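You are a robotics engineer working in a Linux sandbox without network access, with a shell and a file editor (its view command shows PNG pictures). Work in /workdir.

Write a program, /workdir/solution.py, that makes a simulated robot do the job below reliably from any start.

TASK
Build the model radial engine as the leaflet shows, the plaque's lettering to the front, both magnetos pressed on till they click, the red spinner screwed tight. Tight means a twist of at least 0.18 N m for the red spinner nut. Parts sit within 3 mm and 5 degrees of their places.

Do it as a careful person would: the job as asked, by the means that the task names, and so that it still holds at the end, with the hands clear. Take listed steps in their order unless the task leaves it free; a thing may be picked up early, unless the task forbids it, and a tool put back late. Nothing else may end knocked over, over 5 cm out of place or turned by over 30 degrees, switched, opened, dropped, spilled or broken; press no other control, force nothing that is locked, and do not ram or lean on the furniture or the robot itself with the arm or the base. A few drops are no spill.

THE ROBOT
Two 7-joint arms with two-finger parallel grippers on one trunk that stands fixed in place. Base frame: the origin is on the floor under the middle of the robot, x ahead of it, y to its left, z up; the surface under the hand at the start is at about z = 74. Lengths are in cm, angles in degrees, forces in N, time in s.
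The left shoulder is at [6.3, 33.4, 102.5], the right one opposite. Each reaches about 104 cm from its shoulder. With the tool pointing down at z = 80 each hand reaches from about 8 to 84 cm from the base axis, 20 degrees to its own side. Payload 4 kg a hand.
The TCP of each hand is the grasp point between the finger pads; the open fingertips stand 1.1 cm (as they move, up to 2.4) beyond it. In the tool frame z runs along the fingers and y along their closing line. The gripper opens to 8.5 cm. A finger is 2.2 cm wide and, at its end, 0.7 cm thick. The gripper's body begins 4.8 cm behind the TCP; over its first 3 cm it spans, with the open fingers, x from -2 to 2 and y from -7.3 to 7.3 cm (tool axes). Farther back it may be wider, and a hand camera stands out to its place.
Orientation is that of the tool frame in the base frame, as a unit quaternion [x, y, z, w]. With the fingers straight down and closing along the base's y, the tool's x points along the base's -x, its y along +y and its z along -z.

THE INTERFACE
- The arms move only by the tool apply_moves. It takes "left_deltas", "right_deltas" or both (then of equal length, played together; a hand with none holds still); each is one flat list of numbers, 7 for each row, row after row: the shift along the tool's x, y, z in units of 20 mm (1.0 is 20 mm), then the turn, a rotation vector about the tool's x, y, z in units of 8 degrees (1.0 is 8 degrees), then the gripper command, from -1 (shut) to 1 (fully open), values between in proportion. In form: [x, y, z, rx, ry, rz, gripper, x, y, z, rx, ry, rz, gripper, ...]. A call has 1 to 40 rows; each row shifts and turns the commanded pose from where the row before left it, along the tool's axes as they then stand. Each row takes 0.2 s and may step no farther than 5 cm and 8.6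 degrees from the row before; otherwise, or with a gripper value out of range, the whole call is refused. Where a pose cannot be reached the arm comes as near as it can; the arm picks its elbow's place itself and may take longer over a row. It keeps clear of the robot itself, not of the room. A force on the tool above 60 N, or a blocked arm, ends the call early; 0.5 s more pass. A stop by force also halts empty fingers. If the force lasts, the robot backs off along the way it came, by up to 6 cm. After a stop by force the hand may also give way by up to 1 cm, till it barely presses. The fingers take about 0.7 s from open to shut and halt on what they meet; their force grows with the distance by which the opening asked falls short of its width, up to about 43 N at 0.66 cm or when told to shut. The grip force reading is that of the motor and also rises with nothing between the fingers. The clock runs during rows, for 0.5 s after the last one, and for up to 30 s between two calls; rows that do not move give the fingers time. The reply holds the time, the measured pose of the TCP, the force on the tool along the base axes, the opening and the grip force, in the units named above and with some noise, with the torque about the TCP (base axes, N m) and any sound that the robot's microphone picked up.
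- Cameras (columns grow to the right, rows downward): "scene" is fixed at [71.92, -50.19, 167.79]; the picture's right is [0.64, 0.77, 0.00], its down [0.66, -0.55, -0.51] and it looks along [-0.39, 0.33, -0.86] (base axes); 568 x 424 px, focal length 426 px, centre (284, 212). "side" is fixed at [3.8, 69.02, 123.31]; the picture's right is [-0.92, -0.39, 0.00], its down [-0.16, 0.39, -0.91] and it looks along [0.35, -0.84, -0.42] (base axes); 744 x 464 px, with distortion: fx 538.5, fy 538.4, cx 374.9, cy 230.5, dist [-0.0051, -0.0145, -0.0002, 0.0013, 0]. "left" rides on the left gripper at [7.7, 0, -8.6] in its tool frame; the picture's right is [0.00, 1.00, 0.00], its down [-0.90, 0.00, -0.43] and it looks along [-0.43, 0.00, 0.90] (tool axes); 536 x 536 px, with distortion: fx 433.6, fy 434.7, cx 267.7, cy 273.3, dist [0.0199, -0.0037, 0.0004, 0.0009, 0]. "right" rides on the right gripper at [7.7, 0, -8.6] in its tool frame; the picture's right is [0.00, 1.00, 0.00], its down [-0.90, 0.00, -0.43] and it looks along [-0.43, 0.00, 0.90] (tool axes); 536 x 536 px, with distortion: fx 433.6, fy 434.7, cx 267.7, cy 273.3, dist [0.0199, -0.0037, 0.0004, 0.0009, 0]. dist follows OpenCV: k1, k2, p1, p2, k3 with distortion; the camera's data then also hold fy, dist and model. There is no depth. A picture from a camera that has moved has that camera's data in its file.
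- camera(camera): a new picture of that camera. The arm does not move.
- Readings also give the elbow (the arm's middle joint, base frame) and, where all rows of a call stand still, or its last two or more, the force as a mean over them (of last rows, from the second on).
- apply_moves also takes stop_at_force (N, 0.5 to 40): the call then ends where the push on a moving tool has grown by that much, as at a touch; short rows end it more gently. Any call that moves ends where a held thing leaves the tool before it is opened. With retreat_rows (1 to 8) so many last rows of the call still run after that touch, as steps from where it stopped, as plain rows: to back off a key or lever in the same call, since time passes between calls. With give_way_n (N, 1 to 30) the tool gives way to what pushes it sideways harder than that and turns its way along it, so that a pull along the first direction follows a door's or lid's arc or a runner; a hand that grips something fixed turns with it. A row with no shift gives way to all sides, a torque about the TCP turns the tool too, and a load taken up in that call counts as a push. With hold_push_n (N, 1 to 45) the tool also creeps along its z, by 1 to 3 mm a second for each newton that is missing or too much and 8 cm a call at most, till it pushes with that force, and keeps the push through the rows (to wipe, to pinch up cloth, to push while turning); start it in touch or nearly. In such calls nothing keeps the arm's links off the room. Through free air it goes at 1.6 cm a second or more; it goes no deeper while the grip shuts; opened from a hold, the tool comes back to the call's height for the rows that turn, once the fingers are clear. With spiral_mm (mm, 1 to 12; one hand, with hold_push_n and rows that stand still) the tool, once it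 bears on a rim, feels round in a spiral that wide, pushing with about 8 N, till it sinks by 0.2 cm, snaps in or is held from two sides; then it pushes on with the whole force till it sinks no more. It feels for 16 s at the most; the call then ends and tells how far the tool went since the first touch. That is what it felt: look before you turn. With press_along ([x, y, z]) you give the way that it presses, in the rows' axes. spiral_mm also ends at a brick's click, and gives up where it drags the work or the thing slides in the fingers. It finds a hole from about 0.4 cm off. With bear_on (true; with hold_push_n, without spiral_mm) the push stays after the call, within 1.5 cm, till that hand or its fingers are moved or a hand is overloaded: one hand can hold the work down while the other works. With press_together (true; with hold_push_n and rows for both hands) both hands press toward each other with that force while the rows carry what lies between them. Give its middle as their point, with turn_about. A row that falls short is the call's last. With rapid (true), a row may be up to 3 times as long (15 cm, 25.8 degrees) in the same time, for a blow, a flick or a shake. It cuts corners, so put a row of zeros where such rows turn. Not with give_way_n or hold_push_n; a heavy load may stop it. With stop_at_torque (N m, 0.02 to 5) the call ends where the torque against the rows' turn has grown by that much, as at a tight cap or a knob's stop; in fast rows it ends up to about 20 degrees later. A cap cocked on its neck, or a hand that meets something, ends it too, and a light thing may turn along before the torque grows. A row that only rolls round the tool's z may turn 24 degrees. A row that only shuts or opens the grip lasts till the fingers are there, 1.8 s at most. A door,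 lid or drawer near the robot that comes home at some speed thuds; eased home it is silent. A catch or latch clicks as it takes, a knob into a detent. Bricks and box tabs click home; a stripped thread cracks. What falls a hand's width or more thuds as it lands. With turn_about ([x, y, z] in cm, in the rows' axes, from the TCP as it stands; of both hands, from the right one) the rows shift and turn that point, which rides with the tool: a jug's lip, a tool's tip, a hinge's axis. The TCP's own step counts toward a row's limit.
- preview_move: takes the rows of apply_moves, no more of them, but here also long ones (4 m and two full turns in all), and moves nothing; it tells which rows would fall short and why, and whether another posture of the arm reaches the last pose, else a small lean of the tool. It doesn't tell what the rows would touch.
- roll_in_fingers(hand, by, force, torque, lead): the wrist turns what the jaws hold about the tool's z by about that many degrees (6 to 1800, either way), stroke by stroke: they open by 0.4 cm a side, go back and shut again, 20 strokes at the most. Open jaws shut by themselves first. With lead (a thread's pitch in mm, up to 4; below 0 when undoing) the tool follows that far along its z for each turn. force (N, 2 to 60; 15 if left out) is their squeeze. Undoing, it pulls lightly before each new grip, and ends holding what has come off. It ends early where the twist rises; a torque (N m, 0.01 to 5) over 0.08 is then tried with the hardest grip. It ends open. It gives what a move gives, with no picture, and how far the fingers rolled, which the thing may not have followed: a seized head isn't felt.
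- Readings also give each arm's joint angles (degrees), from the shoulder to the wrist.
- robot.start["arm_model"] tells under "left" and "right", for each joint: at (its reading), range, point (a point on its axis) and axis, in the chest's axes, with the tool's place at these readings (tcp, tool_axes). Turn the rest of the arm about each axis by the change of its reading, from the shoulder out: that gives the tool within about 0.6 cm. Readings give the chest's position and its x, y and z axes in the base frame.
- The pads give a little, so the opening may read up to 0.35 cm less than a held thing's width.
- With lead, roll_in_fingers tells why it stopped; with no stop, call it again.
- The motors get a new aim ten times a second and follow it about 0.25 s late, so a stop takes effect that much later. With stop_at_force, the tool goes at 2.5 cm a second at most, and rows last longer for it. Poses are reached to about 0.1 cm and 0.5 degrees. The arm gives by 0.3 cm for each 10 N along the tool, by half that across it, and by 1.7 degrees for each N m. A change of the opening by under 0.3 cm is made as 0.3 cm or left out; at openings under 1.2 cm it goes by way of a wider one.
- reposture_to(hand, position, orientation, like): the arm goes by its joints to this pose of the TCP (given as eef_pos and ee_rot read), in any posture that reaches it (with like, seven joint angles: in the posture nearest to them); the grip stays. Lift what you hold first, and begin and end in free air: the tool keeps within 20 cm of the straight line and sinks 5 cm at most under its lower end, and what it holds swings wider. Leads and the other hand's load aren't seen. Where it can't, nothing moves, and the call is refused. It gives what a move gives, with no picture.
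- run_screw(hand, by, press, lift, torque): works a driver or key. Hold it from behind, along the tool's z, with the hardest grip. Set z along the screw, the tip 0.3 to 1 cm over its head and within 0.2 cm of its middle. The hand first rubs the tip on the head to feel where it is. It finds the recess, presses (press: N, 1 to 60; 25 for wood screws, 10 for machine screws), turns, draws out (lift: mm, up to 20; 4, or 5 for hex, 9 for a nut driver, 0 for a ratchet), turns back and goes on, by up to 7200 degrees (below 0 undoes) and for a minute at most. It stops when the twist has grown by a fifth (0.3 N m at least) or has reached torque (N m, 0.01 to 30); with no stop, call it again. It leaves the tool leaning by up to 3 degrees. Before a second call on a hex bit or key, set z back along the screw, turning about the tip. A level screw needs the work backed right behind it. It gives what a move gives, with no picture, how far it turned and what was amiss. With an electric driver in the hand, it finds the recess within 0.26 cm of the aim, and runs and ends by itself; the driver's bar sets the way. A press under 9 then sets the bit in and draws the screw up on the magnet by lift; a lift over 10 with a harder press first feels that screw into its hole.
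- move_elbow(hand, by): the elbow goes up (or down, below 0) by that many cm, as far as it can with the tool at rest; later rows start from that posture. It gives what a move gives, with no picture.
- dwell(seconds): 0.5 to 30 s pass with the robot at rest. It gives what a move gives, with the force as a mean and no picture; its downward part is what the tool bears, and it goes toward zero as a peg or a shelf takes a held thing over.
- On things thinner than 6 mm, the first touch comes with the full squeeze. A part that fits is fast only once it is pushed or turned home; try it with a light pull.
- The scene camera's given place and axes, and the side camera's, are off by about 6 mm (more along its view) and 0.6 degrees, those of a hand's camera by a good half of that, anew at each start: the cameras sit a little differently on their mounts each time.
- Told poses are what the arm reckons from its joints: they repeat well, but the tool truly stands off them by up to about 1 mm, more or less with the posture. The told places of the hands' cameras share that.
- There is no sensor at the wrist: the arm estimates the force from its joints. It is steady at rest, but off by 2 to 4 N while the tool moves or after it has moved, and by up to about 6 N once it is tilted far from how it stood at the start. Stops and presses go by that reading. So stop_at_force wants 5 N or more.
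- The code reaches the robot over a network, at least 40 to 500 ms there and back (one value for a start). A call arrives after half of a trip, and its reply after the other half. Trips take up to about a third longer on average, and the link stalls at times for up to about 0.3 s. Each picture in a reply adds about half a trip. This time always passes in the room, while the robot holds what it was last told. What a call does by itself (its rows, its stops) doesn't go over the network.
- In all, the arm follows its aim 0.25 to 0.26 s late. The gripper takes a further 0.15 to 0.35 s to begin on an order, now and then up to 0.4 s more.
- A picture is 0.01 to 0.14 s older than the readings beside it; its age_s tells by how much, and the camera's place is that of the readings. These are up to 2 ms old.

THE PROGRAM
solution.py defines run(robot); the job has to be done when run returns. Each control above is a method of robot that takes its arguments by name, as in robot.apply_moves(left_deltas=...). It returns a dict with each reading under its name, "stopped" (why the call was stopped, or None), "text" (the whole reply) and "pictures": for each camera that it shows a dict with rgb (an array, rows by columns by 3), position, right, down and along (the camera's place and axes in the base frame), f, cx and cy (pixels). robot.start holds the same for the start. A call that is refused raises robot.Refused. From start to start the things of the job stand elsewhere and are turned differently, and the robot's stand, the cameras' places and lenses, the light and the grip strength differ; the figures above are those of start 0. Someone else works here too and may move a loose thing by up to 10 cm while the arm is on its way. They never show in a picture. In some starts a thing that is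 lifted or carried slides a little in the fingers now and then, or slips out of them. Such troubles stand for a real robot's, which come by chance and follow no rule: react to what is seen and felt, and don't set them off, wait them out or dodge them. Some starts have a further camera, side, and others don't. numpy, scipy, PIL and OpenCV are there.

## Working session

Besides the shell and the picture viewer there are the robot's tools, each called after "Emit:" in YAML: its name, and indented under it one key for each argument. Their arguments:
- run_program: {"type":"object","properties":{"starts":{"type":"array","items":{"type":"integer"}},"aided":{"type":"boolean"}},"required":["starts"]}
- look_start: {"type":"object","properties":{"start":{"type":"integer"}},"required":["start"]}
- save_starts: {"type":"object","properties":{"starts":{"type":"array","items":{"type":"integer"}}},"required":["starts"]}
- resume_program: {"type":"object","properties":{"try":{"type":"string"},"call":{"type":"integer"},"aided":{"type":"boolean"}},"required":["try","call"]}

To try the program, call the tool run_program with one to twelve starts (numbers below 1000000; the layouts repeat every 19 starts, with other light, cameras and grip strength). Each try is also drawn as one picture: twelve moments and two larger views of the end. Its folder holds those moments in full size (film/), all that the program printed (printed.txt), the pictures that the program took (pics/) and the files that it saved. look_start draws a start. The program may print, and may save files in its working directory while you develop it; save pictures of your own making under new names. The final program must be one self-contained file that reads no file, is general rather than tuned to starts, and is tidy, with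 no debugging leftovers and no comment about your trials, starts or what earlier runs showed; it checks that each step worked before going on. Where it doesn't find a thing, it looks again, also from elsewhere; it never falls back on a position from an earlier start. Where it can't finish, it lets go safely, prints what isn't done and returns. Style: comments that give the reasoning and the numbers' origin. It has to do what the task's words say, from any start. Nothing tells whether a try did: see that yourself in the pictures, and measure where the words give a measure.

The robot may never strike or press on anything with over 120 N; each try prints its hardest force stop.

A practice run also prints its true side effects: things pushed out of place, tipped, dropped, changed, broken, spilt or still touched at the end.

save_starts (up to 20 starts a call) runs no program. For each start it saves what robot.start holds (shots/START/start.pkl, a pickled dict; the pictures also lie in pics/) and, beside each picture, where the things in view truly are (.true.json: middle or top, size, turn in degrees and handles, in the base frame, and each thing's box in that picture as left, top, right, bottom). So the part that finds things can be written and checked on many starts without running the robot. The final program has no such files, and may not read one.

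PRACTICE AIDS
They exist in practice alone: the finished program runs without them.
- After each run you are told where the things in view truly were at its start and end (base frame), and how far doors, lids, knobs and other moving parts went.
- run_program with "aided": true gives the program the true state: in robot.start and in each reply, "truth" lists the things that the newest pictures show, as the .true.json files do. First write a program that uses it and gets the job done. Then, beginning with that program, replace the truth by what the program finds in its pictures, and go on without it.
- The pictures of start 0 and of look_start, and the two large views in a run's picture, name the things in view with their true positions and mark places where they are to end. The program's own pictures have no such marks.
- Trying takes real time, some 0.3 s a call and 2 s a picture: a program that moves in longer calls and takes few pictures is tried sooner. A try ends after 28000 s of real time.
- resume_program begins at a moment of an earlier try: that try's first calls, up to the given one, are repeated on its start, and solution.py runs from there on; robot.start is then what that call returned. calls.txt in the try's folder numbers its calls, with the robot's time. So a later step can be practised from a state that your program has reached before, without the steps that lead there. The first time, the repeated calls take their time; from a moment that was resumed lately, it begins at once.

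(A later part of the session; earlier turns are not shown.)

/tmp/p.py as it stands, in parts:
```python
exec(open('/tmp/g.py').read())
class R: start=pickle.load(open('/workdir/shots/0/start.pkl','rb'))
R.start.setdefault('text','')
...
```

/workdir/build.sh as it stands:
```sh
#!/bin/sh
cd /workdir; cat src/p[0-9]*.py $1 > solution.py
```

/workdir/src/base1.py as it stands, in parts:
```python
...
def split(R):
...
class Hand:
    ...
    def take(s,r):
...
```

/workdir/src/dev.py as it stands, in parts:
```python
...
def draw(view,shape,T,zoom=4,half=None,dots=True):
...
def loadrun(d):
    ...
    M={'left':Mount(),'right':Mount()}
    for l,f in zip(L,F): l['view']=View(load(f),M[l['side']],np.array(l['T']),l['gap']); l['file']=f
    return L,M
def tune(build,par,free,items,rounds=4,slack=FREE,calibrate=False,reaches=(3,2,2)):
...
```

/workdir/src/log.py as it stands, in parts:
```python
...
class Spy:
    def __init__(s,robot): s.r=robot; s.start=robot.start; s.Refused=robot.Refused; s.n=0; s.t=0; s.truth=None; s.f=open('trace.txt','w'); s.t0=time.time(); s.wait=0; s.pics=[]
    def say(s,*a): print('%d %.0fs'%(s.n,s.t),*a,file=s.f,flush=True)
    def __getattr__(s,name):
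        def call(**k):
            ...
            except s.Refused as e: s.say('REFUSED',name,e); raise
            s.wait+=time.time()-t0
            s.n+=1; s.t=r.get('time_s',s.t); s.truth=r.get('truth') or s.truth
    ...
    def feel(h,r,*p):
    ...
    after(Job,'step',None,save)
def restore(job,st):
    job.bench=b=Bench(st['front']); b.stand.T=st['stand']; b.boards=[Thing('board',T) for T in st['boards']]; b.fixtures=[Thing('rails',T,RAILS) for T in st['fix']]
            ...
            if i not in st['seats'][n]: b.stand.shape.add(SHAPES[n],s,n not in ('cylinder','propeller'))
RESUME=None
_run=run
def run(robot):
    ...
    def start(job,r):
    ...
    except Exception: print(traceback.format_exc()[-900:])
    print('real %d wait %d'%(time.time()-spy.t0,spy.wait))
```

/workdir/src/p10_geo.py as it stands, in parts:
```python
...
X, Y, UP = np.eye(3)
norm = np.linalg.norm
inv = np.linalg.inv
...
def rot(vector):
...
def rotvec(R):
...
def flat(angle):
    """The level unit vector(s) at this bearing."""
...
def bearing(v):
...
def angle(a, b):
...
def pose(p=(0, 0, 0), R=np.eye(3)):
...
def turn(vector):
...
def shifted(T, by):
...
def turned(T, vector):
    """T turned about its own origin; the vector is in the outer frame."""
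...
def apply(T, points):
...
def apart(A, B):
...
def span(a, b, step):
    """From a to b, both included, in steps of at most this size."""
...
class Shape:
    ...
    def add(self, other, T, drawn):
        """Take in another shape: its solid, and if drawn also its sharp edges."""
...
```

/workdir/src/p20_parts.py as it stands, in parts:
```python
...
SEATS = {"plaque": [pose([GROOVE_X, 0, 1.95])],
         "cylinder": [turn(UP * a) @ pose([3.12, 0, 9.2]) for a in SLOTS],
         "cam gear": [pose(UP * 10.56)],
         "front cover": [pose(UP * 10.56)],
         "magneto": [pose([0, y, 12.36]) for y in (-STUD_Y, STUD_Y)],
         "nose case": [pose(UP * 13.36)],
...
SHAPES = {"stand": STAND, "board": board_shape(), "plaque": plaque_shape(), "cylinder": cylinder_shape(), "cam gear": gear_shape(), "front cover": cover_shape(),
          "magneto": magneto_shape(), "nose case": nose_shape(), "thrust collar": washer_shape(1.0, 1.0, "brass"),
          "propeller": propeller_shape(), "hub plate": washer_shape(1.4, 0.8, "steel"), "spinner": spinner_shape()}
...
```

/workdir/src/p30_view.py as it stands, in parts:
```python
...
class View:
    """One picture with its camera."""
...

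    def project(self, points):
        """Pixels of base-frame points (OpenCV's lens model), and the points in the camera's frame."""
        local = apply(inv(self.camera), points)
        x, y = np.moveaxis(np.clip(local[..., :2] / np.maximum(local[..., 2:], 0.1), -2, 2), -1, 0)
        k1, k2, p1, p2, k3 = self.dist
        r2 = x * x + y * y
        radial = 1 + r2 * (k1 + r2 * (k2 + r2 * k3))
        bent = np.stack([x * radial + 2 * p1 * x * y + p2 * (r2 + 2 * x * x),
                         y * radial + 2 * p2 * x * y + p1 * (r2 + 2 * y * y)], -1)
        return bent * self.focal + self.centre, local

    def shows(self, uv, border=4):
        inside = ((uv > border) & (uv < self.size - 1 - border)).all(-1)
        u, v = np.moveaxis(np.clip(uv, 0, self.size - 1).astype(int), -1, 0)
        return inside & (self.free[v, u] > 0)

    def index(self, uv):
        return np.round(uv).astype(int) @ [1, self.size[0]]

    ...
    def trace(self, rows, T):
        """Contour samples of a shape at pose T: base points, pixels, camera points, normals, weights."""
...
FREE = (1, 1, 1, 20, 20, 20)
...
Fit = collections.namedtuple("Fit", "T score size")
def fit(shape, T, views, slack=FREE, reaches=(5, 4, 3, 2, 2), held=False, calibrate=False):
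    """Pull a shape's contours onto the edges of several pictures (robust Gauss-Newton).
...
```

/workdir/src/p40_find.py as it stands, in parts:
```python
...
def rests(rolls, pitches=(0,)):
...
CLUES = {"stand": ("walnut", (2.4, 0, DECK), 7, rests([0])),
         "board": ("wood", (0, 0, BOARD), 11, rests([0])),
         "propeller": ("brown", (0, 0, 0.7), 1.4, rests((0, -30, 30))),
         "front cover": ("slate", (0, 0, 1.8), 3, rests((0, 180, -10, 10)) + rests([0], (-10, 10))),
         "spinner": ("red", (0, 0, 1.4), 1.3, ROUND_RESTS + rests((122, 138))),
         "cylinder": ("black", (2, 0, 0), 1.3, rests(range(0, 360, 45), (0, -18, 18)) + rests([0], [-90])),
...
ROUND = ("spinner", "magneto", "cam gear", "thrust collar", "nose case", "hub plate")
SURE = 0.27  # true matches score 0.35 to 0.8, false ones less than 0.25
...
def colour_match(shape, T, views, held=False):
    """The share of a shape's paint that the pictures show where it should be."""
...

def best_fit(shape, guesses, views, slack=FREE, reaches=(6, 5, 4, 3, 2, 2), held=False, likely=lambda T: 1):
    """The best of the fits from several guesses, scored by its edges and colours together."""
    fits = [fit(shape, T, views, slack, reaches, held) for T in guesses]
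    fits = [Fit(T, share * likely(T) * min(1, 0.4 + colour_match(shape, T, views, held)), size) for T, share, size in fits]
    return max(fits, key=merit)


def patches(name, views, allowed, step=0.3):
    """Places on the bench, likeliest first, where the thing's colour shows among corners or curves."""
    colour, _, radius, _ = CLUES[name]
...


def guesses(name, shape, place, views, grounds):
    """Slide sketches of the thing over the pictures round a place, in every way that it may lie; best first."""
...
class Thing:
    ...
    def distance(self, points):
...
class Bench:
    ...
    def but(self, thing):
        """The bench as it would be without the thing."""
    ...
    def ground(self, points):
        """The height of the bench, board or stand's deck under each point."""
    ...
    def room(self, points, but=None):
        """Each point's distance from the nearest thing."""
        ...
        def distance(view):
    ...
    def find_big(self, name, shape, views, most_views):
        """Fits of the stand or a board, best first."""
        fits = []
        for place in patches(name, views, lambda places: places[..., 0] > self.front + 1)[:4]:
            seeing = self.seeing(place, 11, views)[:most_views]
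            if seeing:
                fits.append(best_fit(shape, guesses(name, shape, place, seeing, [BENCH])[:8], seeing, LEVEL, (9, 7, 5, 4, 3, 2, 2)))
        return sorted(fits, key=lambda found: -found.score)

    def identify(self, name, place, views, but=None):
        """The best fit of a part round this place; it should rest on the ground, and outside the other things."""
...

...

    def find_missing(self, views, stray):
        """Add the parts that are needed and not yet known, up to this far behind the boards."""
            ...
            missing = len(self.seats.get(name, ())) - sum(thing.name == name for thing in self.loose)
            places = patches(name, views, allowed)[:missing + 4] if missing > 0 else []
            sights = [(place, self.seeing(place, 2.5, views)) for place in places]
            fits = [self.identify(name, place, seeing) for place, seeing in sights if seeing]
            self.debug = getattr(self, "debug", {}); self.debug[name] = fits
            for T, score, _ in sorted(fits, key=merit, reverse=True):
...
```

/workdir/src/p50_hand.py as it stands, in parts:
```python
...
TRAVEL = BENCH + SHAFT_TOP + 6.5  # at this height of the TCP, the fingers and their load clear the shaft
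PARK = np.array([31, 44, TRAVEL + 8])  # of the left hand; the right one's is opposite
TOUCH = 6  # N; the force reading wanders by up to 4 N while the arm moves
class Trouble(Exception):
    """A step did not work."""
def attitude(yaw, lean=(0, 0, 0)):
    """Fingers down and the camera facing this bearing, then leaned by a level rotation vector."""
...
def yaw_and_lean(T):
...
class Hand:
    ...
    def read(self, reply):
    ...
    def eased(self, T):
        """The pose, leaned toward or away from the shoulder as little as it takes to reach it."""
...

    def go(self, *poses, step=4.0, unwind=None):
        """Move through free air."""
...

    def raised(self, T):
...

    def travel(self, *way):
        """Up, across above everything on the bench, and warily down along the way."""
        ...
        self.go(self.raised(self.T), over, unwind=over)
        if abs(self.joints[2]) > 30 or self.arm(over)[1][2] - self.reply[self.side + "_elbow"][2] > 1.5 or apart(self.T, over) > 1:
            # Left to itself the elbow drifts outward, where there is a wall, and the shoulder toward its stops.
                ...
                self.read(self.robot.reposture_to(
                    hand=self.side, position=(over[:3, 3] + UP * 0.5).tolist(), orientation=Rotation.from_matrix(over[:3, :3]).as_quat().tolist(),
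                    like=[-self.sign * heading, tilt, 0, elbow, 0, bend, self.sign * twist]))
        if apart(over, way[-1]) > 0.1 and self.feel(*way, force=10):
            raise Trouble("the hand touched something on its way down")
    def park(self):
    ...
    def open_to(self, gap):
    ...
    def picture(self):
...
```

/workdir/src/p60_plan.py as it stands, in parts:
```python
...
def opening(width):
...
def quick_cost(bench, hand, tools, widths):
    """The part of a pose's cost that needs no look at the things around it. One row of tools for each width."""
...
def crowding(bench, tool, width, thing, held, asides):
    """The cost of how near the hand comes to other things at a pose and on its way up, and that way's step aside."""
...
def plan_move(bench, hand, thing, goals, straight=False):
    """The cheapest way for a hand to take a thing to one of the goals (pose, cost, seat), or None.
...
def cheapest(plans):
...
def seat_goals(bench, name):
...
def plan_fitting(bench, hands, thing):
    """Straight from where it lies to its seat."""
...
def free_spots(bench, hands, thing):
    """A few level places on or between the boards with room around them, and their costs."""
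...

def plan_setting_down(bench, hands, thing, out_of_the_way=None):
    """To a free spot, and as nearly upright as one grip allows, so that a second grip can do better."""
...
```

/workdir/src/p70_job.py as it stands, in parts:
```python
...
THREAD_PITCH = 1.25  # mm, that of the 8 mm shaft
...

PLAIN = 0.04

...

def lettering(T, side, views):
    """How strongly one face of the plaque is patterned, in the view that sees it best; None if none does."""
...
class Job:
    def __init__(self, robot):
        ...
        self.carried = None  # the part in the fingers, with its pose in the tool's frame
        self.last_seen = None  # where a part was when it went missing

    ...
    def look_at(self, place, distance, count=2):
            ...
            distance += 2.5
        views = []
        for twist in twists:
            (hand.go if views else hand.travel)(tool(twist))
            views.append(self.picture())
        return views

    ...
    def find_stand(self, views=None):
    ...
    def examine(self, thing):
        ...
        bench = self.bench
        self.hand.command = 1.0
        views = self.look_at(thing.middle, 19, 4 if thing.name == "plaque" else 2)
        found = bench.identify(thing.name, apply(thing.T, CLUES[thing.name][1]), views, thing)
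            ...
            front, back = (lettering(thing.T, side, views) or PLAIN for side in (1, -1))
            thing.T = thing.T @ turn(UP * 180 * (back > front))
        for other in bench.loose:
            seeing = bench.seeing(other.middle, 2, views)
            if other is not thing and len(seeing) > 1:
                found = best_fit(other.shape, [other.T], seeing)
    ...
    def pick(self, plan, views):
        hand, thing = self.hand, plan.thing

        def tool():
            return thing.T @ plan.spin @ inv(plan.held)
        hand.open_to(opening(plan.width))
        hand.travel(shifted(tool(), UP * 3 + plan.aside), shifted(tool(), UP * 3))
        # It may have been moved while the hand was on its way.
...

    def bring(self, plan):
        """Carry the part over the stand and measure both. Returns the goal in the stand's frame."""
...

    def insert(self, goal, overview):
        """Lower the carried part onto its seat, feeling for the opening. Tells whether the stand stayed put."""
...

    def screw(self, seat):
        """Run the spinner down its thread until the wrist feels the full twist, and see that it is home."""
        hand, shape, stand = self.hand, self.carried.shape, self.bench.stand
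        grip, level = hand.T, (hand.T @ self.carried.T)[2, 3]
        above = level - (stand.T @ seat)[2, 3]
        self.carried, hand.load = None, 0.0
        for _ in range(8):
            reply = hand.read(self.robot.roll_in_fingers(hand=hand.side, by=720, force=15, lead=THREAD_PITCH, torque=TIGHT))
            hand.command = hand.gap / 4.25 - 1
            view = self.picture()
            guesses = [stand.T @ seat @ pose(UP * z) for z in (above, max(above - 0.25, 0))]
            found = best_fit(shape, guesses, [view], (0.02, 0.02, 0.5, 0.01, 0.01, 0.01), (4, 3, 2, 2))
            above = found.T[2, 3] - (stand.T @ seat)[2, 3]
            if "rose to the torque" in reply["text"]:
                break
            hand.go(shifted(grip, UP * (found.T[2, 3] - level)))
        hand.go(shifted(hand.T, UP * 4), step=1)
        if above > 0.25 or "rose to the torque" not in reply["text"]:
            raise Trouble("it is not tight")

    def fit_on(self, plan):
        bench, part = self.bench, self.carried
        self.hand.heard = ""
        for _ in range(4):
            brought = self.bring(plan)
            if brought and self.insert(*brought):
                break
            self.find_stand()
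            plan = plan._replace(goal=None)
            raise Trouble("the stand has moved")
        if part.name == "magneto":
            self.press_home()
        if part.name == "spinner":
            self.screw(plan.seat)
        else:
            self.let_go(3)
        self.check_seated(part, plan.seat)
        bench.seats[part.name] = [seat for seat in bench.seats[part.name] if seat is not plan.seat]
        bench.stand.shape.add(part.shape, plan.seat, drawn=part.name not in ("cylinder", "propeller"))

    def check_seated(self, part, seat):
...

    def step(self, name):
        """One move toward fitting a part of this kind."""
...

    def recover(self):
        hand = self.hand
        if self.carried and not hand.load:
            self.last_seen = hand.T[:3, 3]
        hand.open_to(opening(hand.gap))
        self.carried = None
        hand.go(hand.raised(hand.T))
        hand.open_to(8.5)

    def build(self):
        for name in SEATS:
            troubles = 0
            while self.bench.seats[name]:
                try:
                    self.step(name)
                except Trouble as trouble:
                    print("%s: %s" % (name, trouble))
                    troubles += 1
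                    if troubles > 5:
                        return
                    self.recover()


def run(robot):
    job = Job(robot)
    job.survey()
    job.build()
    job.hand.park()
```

```bash
cd /workdir; head -62 runs/016_start19/trace.txt | grep -v ' pic ' | cut -c1-330; grep -h -E 'found|identify|REFUSED|SHORT' runs/016_start39/trace.txt | head -4 | cut -c1-330;  grep -h -E 'found|identify|REFUSED|SHORT' runs/016_start40/trace.txt | head -4 | cut -c1-330; ls runs/016_start19/pics/*.png | wc -l; grep -c reposture runs/016*/calls.txt
```

```text
12 30s   < reposture_to 
12 30s SHORT travel [ 0.12 -0.01 -0.45  0.07  0.22 -0.01] [-25.4, 11.6, -5.8, 91.5, -6.7, 96.1, 157.8]
19 39s  big stand ['0.35 [ 34.5  -12.18]']
21 46s   < reposture_to 
32 68s     calibrate 0.71/2374 [ 0.62 -0.24 -0.01 -0.   -0.   -0.45]
32 68s  mount right [-0.12  0.36 -0.61 -0.13  0.06  0.4 ] [ 35.16 -12.21  73.97]
41 95s   < reposture_to 
46 104s     calibrate 0.65/2328 [-0.07  0.07  0.05  0.   -0.   -0.04]
46 104s  mount left [ 0.13 -0.24  0.62  0.04  0.31 -0.15] [ 35.07 -12.16  74.03]
46 104s  big board ['0.66 [ 40.61 -36.04]', '0.64 [39.47 13.21]']
48 116s   < reposture_to 
48 116s SHORT travel [ 0.04 -0.   -0.53  0.14  0.21 -0.  ] [-18.2, -5.3, 5.3, 103.5, 0.3, 81.9, 143.5]
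59 148s   < reposture_to 
59 148s SHORT travel [-0.02 -0.   -0.51 -0.11 -0.2  -0.25] [-18.6, -5.5, 4.8, 103.7, 0.5, 81.5, 143.6]
68 166s  found propeller 0.56 0.08 ; front cover 0.73 ; spinner 0.72 ; cylinder 0.52 0.51 0.49 0.49 0.49 0.45 0.43 0.11 ; magneto 0.63 0.61 ; cam gear 0.49 0.13 ; plaque 0.30 0.09 ; thrust collar 0.67 0.00 ; nose case 0.67 0.21 ; hub plate 0.68 0.22
68 166s STEP plaque real 329 wait 212
68 166s  plan plaque [47.29  9.04 76.42] tilt 5 right c1.8 w0.3 lean -8>-12 held [0.42 0.   4.14]  seat [10.08  0.  ]
70 207s   < reposture_to 
70 207s SHORT travel [ 0.04  0.   -0.45  0.    0.   -0.1 ] [-17.5, -5.4, 5.7, 103.7, 0.6, 81.6, 142.9]
79 230s     identify 0.00/347 [ 0.33 -0.02 -0.2 ] tilt 4 h -0.11
79 230s PRINT plaque: it is no longer where it was
82 237s STEP plaque real 403 wait 284
84 247s   < reposture_to 
84 247s SHORT travel [ 0.06  0.04 -0.48 -0.02 -0.26 -0.1 ] [-17.0, -5.5, 6.1, 103.8, 0.7, 81.5, 143.1]
93 264s  found plaque 0.00 0.00
95 272s   < reposture_to 
3 7s SHORT travel [ 0.22 -0.02 -0.46 -0.04  0.09  0.06] [-28.0, 11.6, -9.2, 91.4, -6.2, 96.1, 157.0]
15 24s SHORT travel [ 0.05  0.03 -0.51 -0.01  0.12 -0.09] [-2.9, 22.3, -2.3, 69.7, -1.2, 91.0, 144.4]
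34 60s SHORT travel [-0.05  0.02 -0.54  0.26 -0.02  0.26] [-18.2, -5.1, 5.0, 103.4, 0.7, 81.9, 142.8]
50 100s SHORT travel [ 0.02  0.03 -0.49  0.    0.   -0.  ] [-16.6, -5.4, 6.7, 103.7, 0.6, 81.7, 143.1]
10 22s SHORT travel [ 0.17  0.01 -0.51 -0.    0.05 -0.21] [26.8, 19.8, -3.9, 80.1, -6.9, 99.0, 155.9]
35 68s SHORT travel [ 0.02 -0.03 -0.46 -0.16 -0.04  0.1 ] [-17.0, -5.6, 6.4, 103.9, 0.6, 81.5, 143.1]
49 102s SHORT travel [ 0.05  0.01 -0.45  0.07 -0.36 -0.16] [-18.9, -5.6, 4.4, 103.8, 0.6, 81.4, 143.0]
60 128s SHORT travel [ 0.05  0.01 -0.48  0.    0.   -0.1 ] [-16.1, -5.4, 7.0, 103.7, 0.7, 81.7, 143.1]
152
runs/016_start19/calls.txt:25
runs/016_start39/calls.txt:18
runs/016_start40/calls.txt:26
```

```bash
cd /workdir
cat > /tmp/e.py <<'E'
import glob
def sub(p,a,b):
    p='/workdir/src/'+p; p=glob.glob(p+'*')[0]; s=open(p).read(); assert s.count(a)==1,(p,a,s.count(a)); open(p,'w').write(s.replace(a,b))
def between(p,a,b,new):
    p='/workdir/src/'+p; p=glob.glob(p+'*')[0]; s=open(p).read(); i=s.index(a); j=s.index(b,i) if b else len(s); open(p,'w').write(s[:i]+new+s[j:])
E
python3 - <<'E'
exec(open('/tmp/e.py').read())
between('p40','    def identify(','    def find_missing','''    def identify(self, name, place, views, known=None):
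        """The best fit of a part round this place; it should rest on the ground, and outside the other things."""
        shape, others = SHAPES[name], [thing for thing in [self.stand, *self.loose] if thing is not known]

        def likely(T):
            core = apply(T, (shape.hull + shape.middle) / 2)
            return (0.6 + 0.4 / (1 + (self.height(shape, T) / 0.45) ** 4)) * all(other.distance(core).min() > 0 for other in others)
        grounds = np.unique(self.ground(place + flat(np.arange(0, 360, 45.0)) * 2.5))
        starts = guesses(name, shape, place, views, grounds)[:8] + ([known.T] if known else [])
        found = best_fit(shape, starts, views, likely=likely)
        if found.score < 0.4 * SURE:
            return found
        # It may have settled on the wrong one of two edges that run side by side.
        return best_fit(shape, [found.T, *(shifted(found.T, 0.25 * flat(a)) for a in range(0, 360, 90))], views, likely=likely)

''')
between('p40','def best_fit(','def patches','''def best_fit(shape, guesses, views, slack=FREE, reaches=(6, 5, 4, 3, 2, 2), held=False, likely=lambda T: 1):
    """The best of the fits from several guesses, scored by its edges and colours together."""
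    def attempt(guess, rough):
        T, share, size = fit(shape, guess, views, slack, reaches, held, rough)
        return Fit(T, share * likely(T) * min(1, 0.4 + colour_match(shape, T, views, held)), size)
    return max((attempt(guess, False) for guess in guesses), key=merit)


''')
sub('p40','''    def attempt(guess, rough):
        T, share, size = fit(shape, guess, views, slack, reaches, held, rough)
        return Fit(T, share * likely(T) * min(1, 0.4 + colour_match(shape, T, views, held)), size)
    return max((attempt(guess, False) for guess in guesses), key=merit)
''','''    fits = (fit(shape, T, views, slack, reaches, held) for T in guesses)
    return max((Fit(T, share * likely(T) * min(1, 0.4 + colour_match(shape, T, views, held)), size) for T, share, size in fits), key=merit)
''')
sub('p70','''            thing.T = thing.T @ turn(UP * 180 * (back > front))
''','''            thing.T = thing.T @ turn(UP * 180 * (back > front))
            for rails in bench.fixtures:
                rails.T = thing.T if apart(rails.T, thing.T) < 1 else rails.T
''')
sub('p50','np.array([31, 44, TRAVEL + 8])','np.array([38, 44, TRAVEL + 6])')
E
cat >> src/dev.py <<'E'
def loadstate(d,n=None):
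    L,M=loadrun(d); fs=sorted(glob.glob(d+'/state_*.pkl'),key=lambda f:int(f.split('_')[-1][:-4])); st=pickle.load(open(fs[0] if n is None else [f for f in fs if int(f.split('_')[-1][:-4])<=n][-1],'rb'))
    class R: start=pickle.load(open('/workdir/shots/0/start.pkl','rb'))
    R.start.setdefault('text',''); job=Job(R)
    for h in job.hands: h.mount=M[h.side]
    src=open('/workdir/src/log.py').read(); exec(src[src.index('def restore'):src.index('RESUME=None')],globals()); restore(job,st)
    return L,job
E
python3 - <<'E'
s=open('/workdir/src/dev.py').read()
s=s.replace("    for l,f in zip(L,F): l['view']=View(load(f),M[l['side']],np.array(l['T']),l['gap']); l['file']=f\n    return L,M","""    class Lazy(dict):
        def __missing__(l,k): l['view']=View(load(l['file']),M[l['side']],np.array(l['T']),l['gap']); return l['view']
    return [Lazy(l,file=f) for l,f in zip(L,F[-len(L):])],M""")
open('/workdir/src/dev.py','w').write(s)
E
cat > /tmp/t.py <<'E'
exec(open('/workdir/src/dev.py').read())
import cProfile,pstats
ims=[]
for d in sorted(glob.glob('/workdir/runs/016*')):
    L,job=loadstate(d); b=job.bench; t=[t for t in b.loose if t.name=='plaque'][0]; V=[l['view'] for l in L[24:28]]
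    job.look_at=lambda *a:V; t0=time.time(); f=b.identify('plaque',t.middle,V,t); job.examine(t); print(f.score,t.middle,t.tilt,bearing(t.T[:3,0]),[lettering(t.T,s,V) for s in (1,-1)],time.time()-t0)
    ims+=[draw(v,t.shape,t.T,200,dots=False) for v in V]
sheet(ims,6,'/workdir/v/a.png')
b.loose=[]; V=[l['view'] for l in L[:8]+L[16:24]]
cProfile.run('b.find_missing(V,2)','/tmp/prof'); pstats.Stats('/tmp/prof').sort_stats('cumtime').print_stats(22)
E
OMP_NUM_THREADS=1 python3 /tmp/t.py | cut -c1-150
```

```text
0.517212798636667 [47.477  9.002 76.172] 6.798879410491043e-07 -177.7140776445914 [np.float32(0.05103469), np.float32(0.008485053)] 2.6830155849456787
0.41438316234631606 [47.592 19.435 76.265] 1.0098395872910837e-06 -179.81012159213444 [np.float32(0.07328875), np.float32(0.006009208)] 2.656004428863
0.5024650180315937 [47.31  28.631 76.2  ] 6.733725591014375e-07 177.7587948157703 [np.float32(0.07063046), np.float32(0.008255995)] 2.064380407333374
Thu Dec 24 11:53:11 2026    /tmp/prof

         40899321 function calls (40898059 primitive calls) in 100.714 seconds

   Ordered by: cumulative time
   List reduced from 275 to 22 due to restriction <22>

   ncalls  tottime  percall  cumtime  percall filename:lineno(function)
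        1    0.000    0.000  100.714  100.714 {built-in method builtins.exec}
        1    0.000    0.000  100.714  100.714 <string>:1(<module>)
        1    0.004    0.004  100.714  100.714 /workdir/src/p40_find.py:203(find_missing)
       40    0.012    0.000   85.649    2.141 /workdir/src/p40_find.py:188(identify)
       40    7.198    0.180   65.128    1.628 /workdir/src/p40_find.py:91(guesses)
   322963   12.806    0.000   27.980    0.000 /workdir/src/p30_view.py:72(project)
    80518    2.120    0.000   22.779    0.000 /workdir/src/p30_view.py:111(trace)
       67    0.000    0.000   20.498    0.306 /workdir/src/p40_find.py:66(best_fit)
       67    0.001    0.000   20.498    0.306 {built-in method builtins.max}
      522    0.006    0.000   20.493    0.039 /workdir/src/p40_find.py:69(<genexpr>)
      522    0.012    0.000   19.688    0.038 /workdir/src/p40_find.py:68(<genexpr>)
      455    1.007    0.002   19.676    0.043 /workdir/src/p30_view.py:155(fit)
       10    0.430    0.043   14.919    1.492 /workdir/src/p40_find.py:72(patches)
   770258   14.038    0.000   14.038    0.000 {method 'reduce' of 'numpy.ufunc' objects}
     3955    0.125    0.000    9.354    0.002 /workdir/src/p10_geo.py:225(contours)
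     6279    0.629    0.000    7.777    0.001 /workdir/src/p10_geo.py:204(unhidden)
   230027    7.235    0.000    7.235    0.000 {method 'take' of 'numpy.ndarray' objects}
     7303    0.059    0.000    6.573    0.001 /workdir/src/p10_geo.py:117(distance)
     9170    1.719    0.000    6.383    0.001 /workdir/src/p30_view.py:120(crossings)
```

View /workdir/v/a.png

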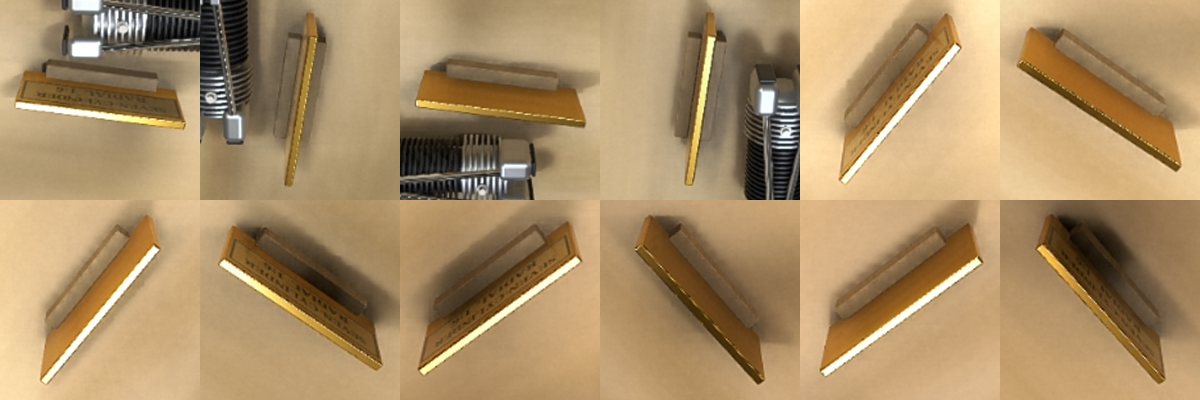

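```bash
cd /workdir; python3 - <<'E'
exec(open('/tmp/e.py').read())
between('p30','    def project(','    def index(','''    def project(self, points):
        """Pixels of base-frame points (OpenCV's lens model, in complex numbers), and the points in the camera's frame."""
        camera = self.camera
        local = (points - camera[:3, 3]) @ camera[:3, :3]
        ray = local[..., :1] + 1j * local[..., 1:2]
        ray /= np.maximum(local[..., 2:], np.abs(ray) / 2 + 0.01)
        k1, k2, p1, p2, k3 = self.dist
        r2 = ray.real ** 2 + ray.imag ** 2
        bent = ray * (1 + r2 * (k1 + r2 * (k2 + r2 * k3)) + ray * complex(p2, -p1)) + 2 * r2 * complex(p2, p1)
        return bent.view(float) * self.focal + self.centre, local

    def shows(self, uv, border=4):
        inside = (uv > border) & (uv < self.size - 1 - border)
        return inside[..., 0] & inside[..., 1] & (self.free.take(self.index(uv), mode="clip") > 0)

''')
between('p40','            places = patches(name, views, allowed)[:missing','            self.debug','''            fits = []
            for place in patches(name, views, allowed)[:missing + 4] if missing > 0 else []:
                seeing = self.seeing(place, 2.5, views)
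                if seeing:
                    fits.append(self.identify(name, place, seeing))
                if CLUES[name][0] != "steel" and sum(found.score > 1.5 * SURE for found in fits) > missing - (missing == 1):
                    break  # steel is too common a colour to stop at the first good match
''')
sub('p70','PLAIN = 0.04','PLAIN = 0.022  # the plaque\'s back varies by 0.01 of its brightness, its lettered face by 0.05 or more')
between('p60','def plan_setting_down','XXXX' and None,'''def spot_goals(bench, thing, spots, ways):
    goals = []
    for (spot, cost), way, yaw in itertools.product(spots, ways, range(0, 360, 30)):
        T = pose(spot, rot(UP * yaw) @ way) @ pose(-thing.shape.middle)
        T = shifted(T, -UP * bench.height(thing.shape, T))
        if bench.room(apply(T, thing.shape.hull), thing).min() > 1:
            goals.append((T, cost, None))
    return goals


def plan_setting_down(bench, hands, thing, out_of_the_way=None):
    """To a free spot, and as nearly upright as one grip allows, so that a second grip can do better."""
    spots = [spot for spot in free_spots(bench, hands, thing)
             if out_of_the_way is None or norm(spot[0] - out_of_the_way.middle) > 10]
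    # Let go at up to 28 degrees, a part drops onto its foot. One that lies on its back goes by way of its side.
    stages = [(0,), (-14, 14), (-28, 28)][:1 + 2 * bool(thing.tilt > 45)] + [(-90, 90)] * bool(thing.tilt > 45)
    for ways in [rests(rolls) for rolls in stages] + [[thing.T[:3, :3]]]:
        goals = spot_goals(bench, thing, spots, ways)
        for _ in range(4):
            plan = cheapest(plan_move(bench, hand, thing, goals) for hand in hands)
            if not plan:
                break
            after = Thing(thing.name, plan.goal)
            if out_of_the_way or after.tilt > 5 or plan_fitting(bench.but(thing), hands, after):
                return plan
            goals = [goal for goal in goals if norm(goal[0] - plan.goal) > 4]
    return None


def redirect(bench, plan, goals):
    """The plan with the cheapest of these goals that suits the grip it has, or None."""
    tools = np.array([goal[0] for goal in goals]).reshape(-1, 4, 4) @ inv(plan.held)
    costs = quick_cost(bench, plan.hand, tools[None], np.array([plan.width]))[0] + [goal[1] for goal in goals]
    for k in np.argsort(costs)[:np.isfinite(costs).sum()]:
        if np.isfinite(crowding(bench, tools[k], plan.width, plan.thing, plan.held, (0,))[0]):
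            return plan._replace(goal=goals[k][0], seat=goals[k][2])
    return None
''')
between('p70','    def bring(','    def insert(','''    def bring(self, goal):
        """Carry the part to where the camera is nearly over the shaft and the fingers hide little of the stand."""
        hand = self.hand
        yaw = yaw_and_lean(goal @ inv(self.carried.T))[0]
        hand.travel(hand.eased(pose([*(self.bench.stand.T[:3, 3] + 4.5 * flat(yaw))[:2], TRAVEL], attitude(yaw))))
        return self.picture()

''')
between('p70','    def screw(','    def step(','''    def screw(self, seat):
        """Run the spinner down its thread until the wrist feels the full twist, and see that it is home."""
        hand, shape, home = self.hand, self.carried.shape, self.bench.stand.T @ seat
        above = (hand.T @ self.carried.T - home)[2, 3]
        grip, torque, tight = shifted(hand.T, -UP * above), TIGHT, False
        self.carried, hand.load = None, 0.0
        for _ in range(10):
            way = -1 if tight else 1  # tight before it is home, it has gone on askew: back it off
            reply = hand.read(self.robot.roll_in_fingers(hand=hand.side, by=240 + 600 * way, force=15, lead=way * THREAD_PITCH, torque=torque))
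            hand.command, tight = hand.gap / 4.25 - 1, way > 0 and "rose to the torque" in reply["text"]
            guesses = [shifted(home, UP * z) for z in (above, max(above - 0.29 * way, 0))]
            above = (best_fit(shape, guesses, [self.picture()], (0.02, 0.02, 0.5, 0.01, 0.01, 0.01), (4, 3, 2, 2)).T - home)[2, 3]
            if above < 0.25 and tight:
                hand.go(shifted(hand.T, UP * 4), step=1)
                return
            if above < 0.05:
                torque = 0.8 * TIGHT  # weak fingers may slip before they feel the full twist
            hand.go(shifted(grip, UP * above))
        raise Trouble("it does not come tight")

    def fit_on(self, plan):
        bench, part = self.bench, self.carried
        self.hand.heard = ""
        for _ in range(4):
            goal, overview = inv(bench.stand.T) @ plan.goal, self.bring(plan.goal)
            if self.measure_stand([overview]) and self.insert(goal, overview):
                break
            self.find_stand()
            plan = redirect(bench, plan, seat_goals(bench, part.name))
            if not plan:
                raise Trouble("the stand has been moved, and this grip no longer suits it")
        else:
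            raise Trouble("the stand cannot be measured")
        if part.name == "magneto":
            self.press_home()
        if part.name == "spinner":
            self.screw(plan.seat)
        else:
            self.let_go(3)
            self.check_seated(Thing(part.name, bench.stand.T @ goal))
        bench.seats[part.name] = [seat for seat in bench.seats[part.name] if seat is not plan.seat]
        bench.stand.shape.add(part.shape, plan.seat, drawn=part.name not in ("cylinder", "propeller"))

    def check_seated(self, part):
        """A glance from where the hand is; if that leaves a doubt, a proper look from three sides."""
        bench, seat = self.bench, inv(self.bench.stand.T) @ part.T
        found = best_fit(part.shape, [part.T], [self.picture()], (0.3, 0.3, 0.02, 0.5, 0.5, 5))
        if found.score > SURE and in_place(part.name, found.T, part.T):
            return
        self.hand.go(self.hand.raised(self.hand.T))
        views = self.look_at(part.middle, 20, 3)
        self.measure_stand(views)
        home = bench.stand.T @ seat
        guesses = [shifted(home, UP * z) for z in span(0, 3, 0.4)] + [turned(home, UP * a) for a in (-12, -6, 6, 12)]
        found = best_fit(part.shape, guesses, views, (0.5, 0.5, 1, 2, 2, 20))
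        if found.score > SURE and in_place(part.name, found.T, home):
            return
        if found.score > SURE:
            bench.loose.append(Thing(part.name, found.T))
        self.last_seen = part.middle
        raise Trouble("it is not on its seat")

''')
sub('p70','def lettering(','''def in_place(name, T, home):
    """Within the task's 3 mm and 5 degrees, less a little for the error of measuring."""
    return apart(T, home) < 0.27 and (angle(T[:3, 2], UP) if name in ROUND else norm(rotvec(inv(home) @ T))) < 4.2


def lettering(''')
sub('p70','''        self.hand.command = 1.0
        views = self.look_at(thing.middle, 19''','''        views = self.look_at(thing.middle, 19''')
sub('p70','''        views = []
        for twist in twists:
            (hand.go if views else hand.travel)(tool(twist))
            views.append(self.picture())
''','''        hand.travel(tool(twists[0]), gap=8.5)
        views = [self.picture()]
        for twist in twists[1:]:
            hand.go(tool(twist))
            views.append(self.picture())
''')
sub('p70','''        self.hand.go(self.hand.raised(self.hand.T))
        views = self.look_at(part''','''        views = self.look_at(part''')
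sub('p70','''        hand.open_to(opening(plan.width))
        hand.travel(shifted(tool(), UP * 3 + plan.aside), shifted(tool(), UP * 3))''','''        hand.travel(shifted(tool(), UP * 3 + plan.aside), shifted(tool(), UP * 3), gap=opening(plan.width))''')
between('p70','    def recover(',None,'''    def recover(self):
        """Get the hand clear and empty: what it still holds is set down on a free spot."""
        hand, bench = self.hand, self.bench
        if not hand.load:
            if self.carried:
                self.carried, self.last_seen = None, hand.T[:3, 3]
            hand.open_to(opening(hand.gap))
        hand.feel(hand.raised(hand.T), force=20)
        if self.carried:
            thing = self.doing.thing
            plan = redirect(bench, self.doing, spot_goals(bench, thing, free_spots(bench, self.hands, thing), rests([0])))
            self.set_down(plan.goal if plan else thing.T @ self.doing.spin)

    def build(self):
        for name in SEATS:
            troubled, patience = False, 12
            while self.bench.seats[name] and patience:
                left, patience = len(self.bench.seats[name]), patience - 1
                try:
                    if troubled:
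                        self.recover()
                    troubled = False
                    self.step(name)
                except Trouble as trouble:
                    print("%s: %s" % (name, trouble))
                    troubled = True
                    if "not to be seen" in str(trouble):
                        return
                if len(self.bench.seats[name]) < left:
                    patience = 12
            if self.bench.seats[name]:
                return


def run(robot):
    job = Job(robot)
    job.survey()
    job.build()
    job.hand.park()
''')
sub('p70','''        hand, thing = self.hand, plan.thing

        def tool():''','''        hand, thing, self.doing = self.hand, plan.thing, plan

        def tool():''')
sub('p70','''        self.last_seen = None  # where''','''        self.doing = None  # the plan for that part
        self.last_seen = None  # where''')
between('p50','    def travel(','        if abs(self.joints[2])','''    def travel(self, *way, gap=None):
        """Up, across above everything on the bench, and warily down along the way, with the fingers set to the gap."""
        over = self.raised(way[0])
        self.go(self.raised(self.T), over, unwind=over)
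        if gap:
            self.command = min(gap / 4.25 - 1, 1.0)
''')
sub('p50','''        if apart(over, way[-1]) > 0.1 and self.feel(*way, force=10):''','''        if (gap or apart(over, way[-1]) > 0.1) and self.feel(*way, force=10):''')
sub('p50','(over[:3, 3] + UP * 0.5).tolist()','over[:3, 3].tolist()')
sub('p50','def go(self, *poses, step=4.0','def go(self, *poses, step=4.8')
sub('log','''s.wait+=time.time()-t0''','''s.wait+=time.time()-t0; s.by[name]+=round(time.time()-t0,1)''')
sub('log','''s.pics=[]''','''s.pics=[]; s.by=collections.Counter()''')
sub('log','''    print('real %d wait %d'%(time.time()-spy.t0,spy.wait))''','''    spy.say('END real %d wait %d'%(time.time()-spy.t0,spy.wait),{k:int(v) for k,v in spy.by.items()},len(spy.pics))''')
E
./build.sh src/log.py; OMP_NUM_THREADS=1 python3 /tmp/t.py | head -16 | cut -c1-150; (sleep 200; top -b -n1 | head -12 > /tmp/top.txt) > /dev/null 2>&1 &
```

```text
0.5172127986366201 [47.477  9.002 76.172] 6.798879410781924e-07 -177.71407764459187 [np.float32(0.05103469), np.float32(0.008485053)] 2.20939421653747
0.41438316234631656 [47.592 19.435 76.265] 1.0098395871214298e-06 -179.81012159213466 [np.float32(0.07328875), np.float32(0.006009208)] 1.909897565841
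0.5024650180315765 [47.31  28.631 76.2  ] 6.733725590518636e-07 177.7587948157701 [np.float32(0.07063046), np.float32(0.008255995)] 2.64060378074646
Thu Dec 24 11:55:22 2026    /tmp/prof

         17842907 function calls in 77.379 seconds

   Ordered by: cumulative time
   List reduced from 276 to 22 due to restriction <22>

   ncalls  tottime  percall  cumtime  percall filename:lineno(function)
        1    0.000    0.000   77.379   77.379 {built-in method builtins.exec}
        1    0.000    0.000   77.379   77.379 <string>:1(<module>)
        1    0.005    0.005   77.379   77.379 /workdir/src/p40_find.py:203(find_missing)
       34    0.010    0.000   62.330    1.833 /workdir/src/p40_find.py:188(identify)
       34    6.381    0.188   45.309    1.333 /workdir/src/p40_find.py:91(guesses)
```

Emit:
run_program:
  starts: [19,39,40,41]

```text
start 19: the program ran to its end; ended at 1864 s after 622 calls; force stops 0; side effects: none; picture: runs/017_start19/film.png
truly, at the start (base frame, cm): engine stand middle [37.4, -11.4, 83.9], turned 109.0 degrees; engine cylinder middle [29.0, 15.3, 76.3], turned -19.0 degrees; engine cylinder middle [25.9, 8.6, 76.2], turned -30.0 degrees; engine cylinder middle [26.8, 2.5, 76.2], turned -4.0 degrees; engine cylinder middle [38.0, 21.7, 76.3], turned 2.0 degrees; engine cylinder middle [44.3, 10.3, 76.3], turned -81.0 degrees; engine cylinder middle [40.8, 28.8, 75.3], turned 4.0 degrees; engine cylinder middle [38.8, 11.5, 76.3], turned 64.0 degrees; brass plaque middle [47.5, 9.0, 76.2], turned -88.0 degrees; cam gear middle [45.0, -36.8, 75.6], turned 178.0 degrees; front cover middle [44.5, -28.8, 76.3], turned -94.0 degrees; nose case middle [43.4, -45.0, 76.0], turned -94.0 degrees; thrust collar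 middle [37.2, -39.1, 75.4], turned -121.0 degrees; wooden propeller middle [52.0, -36.8, 75.6], turned -94.0 degrees; hub plate middle [34.7, -45.1, 75.3], turned -174.0 degrees; magneto middle [36.2, -26.6, 76.0], turned 73.0 degrees
truly, at the end (base frame, cm): engine stand middle [37.4, -11.4, 83.9], turned 109.0 degrees; engine cylinder middle [39.5, -8.0, 83.3], turned 44.0 degrees; engine cylinder middle [38.3, -17.3, 83.3], turned -59.0 degrees; engine cylinder middle [30.0, -8.9, 83.3], turned 147.0 degrees; engine cylinder middle [42.1, -12.3, 77.7], turned 178.0 degrees; engine cylinder middle [41.1, -12.9, 83.3], turned -7.0 degrees; engine cylinder middle [29.4, -14.1, 83.3], turned -161.0 degrees; engine cylinder middle [34.5, -6.1, 83.3], turned 96.0 degrees; brass plaque middle [44.6, -9.0, 77.4], turned 109.0 degrees; cam gear middle [45.0, -36.8, 75.6], turned 178.0 degrees; front cover middle [44.5, -28.8, 76.3], turned -94.0 degrees; nose case middle [43.4, -45.0, 76.0], turned -94.0 degrees; thrust collar middle [37.2, -39.1, 75.4], turned -121.0 degrees; wooden propeller middle [52.0, -36.8, 75.6], turned -94.0 degrees; hub plate middle [34.7, -45.1, 75.3], turned -174.0 degrees; magneto middle [36.2, -26.6, 76.0], turned 73.0 degrees
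81 plaque: it slipped out of the fingers
185 cylinder: it sticks 0.3 cm above its seat
310 cylinder: it is not on its seat
336 cylinder: it sticks 1.3 cm above its seat
406 cylinder: it slipped out of the fingers
425 cylinder: it is no longer where it was
440 cylinder: it slipped out of the fingers
562 cylinder: it is no longer where it was
621 cylinder: it is not to be seen

start 39: the program ran to its end; ended at 3029 s after 1266 calls; force stops 0; side effects: engine magneto is still touched; picture: runs/017_start39/film.png
truly, at the start (base frame, cm): engine stand middle [41.1, -1.4, 83.9], turned 130.0 degrees; engine cylinder middle [33.7, 24.7, 76.3], turned -73.0 degrees; engine cylinder middle [26.6, 24.2, 76.2], turned -8.0 degrees; engine cylinder middle [25.6, 18.7, 76.2], turned 19.0 degrees; engine cylinder middle [33.6, 40.5, 75.3], turned -33.0 degrees; engine cylinder middle [40.6, 26.8, 76.3], turned 17.0 degrees; engine cylinder middle [25.6, 37.9, 76.1], turned -102.0 degrees; engine cylinder middle [34.3, 32.4, 76.3], turned -176.0 degrees; brass plaque middle [47.6, 19.5, 76.2], turned -90.0 degrees; cam gear middle [45.4, -30.8, 75.6], turned 90.0 degrees; front cover middle [43.8, -20.4, 76.3], turned -88.0 degrees; nose case middle [44.4, -36.7, 76.0], turned -88.0 degrees; thrust collar middle [31.6, -18.0, 75.4], turned 115.0 degrees; wooden propeller middle [52.1, -27.6, 75.6], turned -88.0 degrees; magneto middle [36.1, -19.6, 76.0], turned -88.0 degrees; magneto middle [36.3, -26.6, 76.0], turned -88.0 degrees
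truly, at the end (base frame, cm): engine stand middle [39.7, -1.8, 83.9], turned 134.0 degrees; engine cylinder middle [32.0, -2.6, 83.3], turned 172.0 degrees; engine cylinder middle [43.7, -1.6, 83.3], turned 18.0 degrees; engine cylinder middle [40.1, 2.2, 83.3], turned 69.0 degrees; engine cylinder middle [33.6, -7.6, 83.3], turned -136.0 degrees; engine cylinder middle [34.9, 1.8, 83.3], turned 121.0 degrees; engine cylinder middle [38.5, -9.5, 83.3], turned -85.0 degrees; engine cylinder middle [43.0, -6.8, 83.3], turned -34.0 degrees; brass plaque middle [45.5, 3.1, 77.8], turned 134.0 degrees; cam gear middle [37.9, -3.4, 85.3], turned 141.0 degrees; front cover middle [37.9, -3.4, 86.0], turned -46.0 degrees; nose case middle [44.4, -36.7, 76.0], turned -88.0 degrees; thrust collar middle [31.6, -18.0, 75.4], turned 115.0 degrees; wooden propeller middle [52.1, -27.6, 75.6], turned -88.0 degrees; hub plate middle [27.4, -27.6, 75.3], turned 81.0 degrees; magneto middle [37.9, -43.8, 104.6], turned 32.0 degrees
161 plaque: it does not go in
208 cylinder: it is no longer where it was
235 cylinder: it sticks 1.4 cm above its seat
417 cylinder: it sticks 1.3 cm above its seat
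503 cylinder: it is no longer where it was
522 cylinder: it is no longer where it was
641 cam gear: it sticks 0.4 cm above its seat
742 magneto: it sticks 0.3 cm above its seat
778 magneto: it sticks 0.2 cm above its seat
825 magneto: it sticks 0.3 cm above its seat
872 magneto: it sticks 0.4 cm above its seat
907 magneto: it sticks 0.4 cm above its seat
1004 magneto: it does not go in
1050 magneto: it sticks 0.3 cm above its seat
1096 magneto: it sticks 0.3 cm above its seat
1126 magneto: it sticks 0.3 cm above its seat
1184 magneto: it does not click
1231 magneto: it sticks 0.2 cm above its seat
1265 magneto: it sticks 0.3 cm above its seat

start 40: the program ran to its end; ended at 1367 s after 528 calls; force stops 0; side effects: none; picture: runs/017_start40/film.png
truly, at the start (base frame, cm): engine stand middle [35.9, 9.0, 83.9], turned 101.0 degrees; engine cylinder middle [24.4, 47.1, 75.9], turned 174.0 degrees; engine cylinder middle [25.1, 27.3, 76.3], turned -74.0 degrees; engine cylinder middle [26.1, 40.0, 76.3], turned 131.0 degrees; engine cylinder middle [39.1, 39.7, 76.3], turned 157.0 degrees; engine cylinder middle [37.6, 45.6, 76.3], turned 0.0 degrees; engine cylinder middle [38.0, 25.5, 76.3], turned -46.0 degrees; engine cylinder middle [47.0, 39.0, 76.3], turned -122.0 degrees; brass plaque middle [47.2, 28.6, 76.2], turned -92.0 degrees; cam gear middle [43.7, -18.9, 75.6], turned -88.0 degrees; front cover middle [44.7, -7.3, 76.3], turned 37.0 degrees; nose case middle [44.0, -26.2, 76.0], turned -88.0 degrees; thrust collar middle [36.7, -12.6, 75.4], turned 100.0 degrees; wooden propeller middle [55.8, -20.1, 75.4], turned 89.0 degrees; hub plate middle [36.1, -22.8, 75.3], turned 41.0 degrees; magneto middle [35.7, -9.2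, 76.0], turned -88.0 degrees
truly, at the end (base frame, cm): engine stand middle [35.6, 9.3, 83.9], turned 101.0 degrees; engine cylinder middle [28.7, 12.8, 83.3], turned 139.0 degrees; engine cylinder middle [27.3, 7.8, 83.3], turned -169.0 degrees; engine cylinder middle [35.7, 3.4, 83.3], turned -67.0 degrees; engine cylinder middle [39.1, 7.3, 83.3], turned -15.0 degrees; engine cylinder middle [33.5, 14.9, 83.3], turned 88.0 degrees; engine cylinder middle [30.4, 3.5, 83.3], turned -118.0 degrees; engine cylinder middle [38.1, 12.5, 83.3], turned 36.0 degrees; brass plaque middle [43.1, 10.7, 77.3], turned 100.0 degrees; cam gear middle [33.3, 8.9, 85.3], turned 92.0 degrees; front cover middle [44.7, -7.3, 76.3], turned 37.0 degrees; nose case middle [44.0, -26.2, 76.0], turned -88.0 degrees; thrust collar middle [36.7, -12.6, 75.4], turned 100.0 degrees; wooden propeller middle [55.8, -20.1, 75.4], turned 89.0 degrees; hub plate middle [36.1, -22.8, 75.3], turned 41.0 degrees; magneto middle [35.7, -9.2, 76.0], turned -88.0 degrees
219 cylinder: it sticks 1.2 cm above its seat
316 cylinder: it sticks 0.4 cm above its seat
348 cylinder: it sticks 0.3 cm above its seat
464 cam gear: it is not on its seat
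527 cam gear: it is not to be seen

start 41: the program ran to its end; ended at 1773 s after 705 calls; force stops 0; side effects: engine magneto on the floor; picture: runs/017_start41/film.png
truly, at the start (base frame, cm): engine stand middle [58.2, -4.0, 83.9], turned -101.0 degrees; engine cylinder middle [42.3, 10.5, 76.1], turned 124.0 degrees; engine cylinder middle [52.7, 11.6, 76.3], turned 21.0 degrees; engine cylinder middle [42.1, 21.7, 76.3], turned 67.0 degrees; engine cylinder middle [45.3, 27.9, 76.3], turned 177.0 degrees; engine cylinder middle [50.1, 20.0, 76.3], turned 82.0 degrees; engine cylinder middle [57.6, 22.3, 76.3], turned 71.0 degrees; engine cylinder middle [55.5, 30.6, 76.3], turned 114.0 degrees; brass plaque middle [60.7, 17.3, 76.2], turned -96.0 degrees; cam gear middle [59.0, -28.4, 75.6], turned -89.0 degrees; front cover middle [58.9, -19.4, 76.3], turned -89.0 degrees; nose case middle [59.1, -35.7, 76.0], turned -89.0 degrees; thrust collar middle [48.1, -29.6, 75.4], turned 65.0 degrees; wooden propeller middle [67.0, -26.9, 75.6], turned -89.0 degrees; hub plate middle [39.7, -19.0, 75.0], turned -37.0 degrees; magneto middle [51.2, -18.5, 76.0], turned -89.0 degrees
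truly, at the end (base frame, cm): engine stand middle [57.5, -5.1, 83.9], turned -107.0 degrees; engine cylinder middle [62.0, -11.4, 83.3], turned -68.0 degrees; engine cylinder middle [53.8, -6.7, 83.3], turned -171.0 degrees; engine cylinder middle [60.2, 0.2, 83.3], turned 86.0 degrees; engine cylinder middle [65.6, -7.6, 83.3], turned -17.0 degrees; engine cylinder middle [56.8, -11.1, 83.3], turned -120.0 degrees; engine cylinder middle [64.8, -2.4, 83.3], turned 35.0 degrees; engine cylinder middle [55.3, -1.7, 83.3], turned 137.0 degrees; brass plaque middle [50.2, -2.9, 77.3], turned -107.0 degrees; cam gear middle [59.8, -5.8, 85.3], turned 94.0 degrees; front cover middle [59.8, -5.8, 86.0], turned -107.0 degrees; nose case middle [59.0, -35.8, 76.0], turned -89.0 degrees; thrust collar middle [48.1, -29.7, 75.4], turned 65.0 degrees; wooden propeller middle [67.0, -26.9, 75.6], turned -89.0 degrees; hub plate middle [39.7, -19.1, 75.0], turned -37.0 degrees; magneto middle [59.1, -8.2, 87.6], turned -66.0 degrees
154 cylinder: it slipped out of the fingers
208 cylinder: it sticks 0.2 cm above its seat
377 cam gear: it sticks 0.5 cm above its seat
504 magneto: it sticks 0.3 cm above its seat
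537 magneto: it slipped out of the fingers
577 magneto: it sticks 0.3 cm above its seat
607 magneto: it sticks 0.4 cm above its seat
704 magneto: it is not to be seen
```

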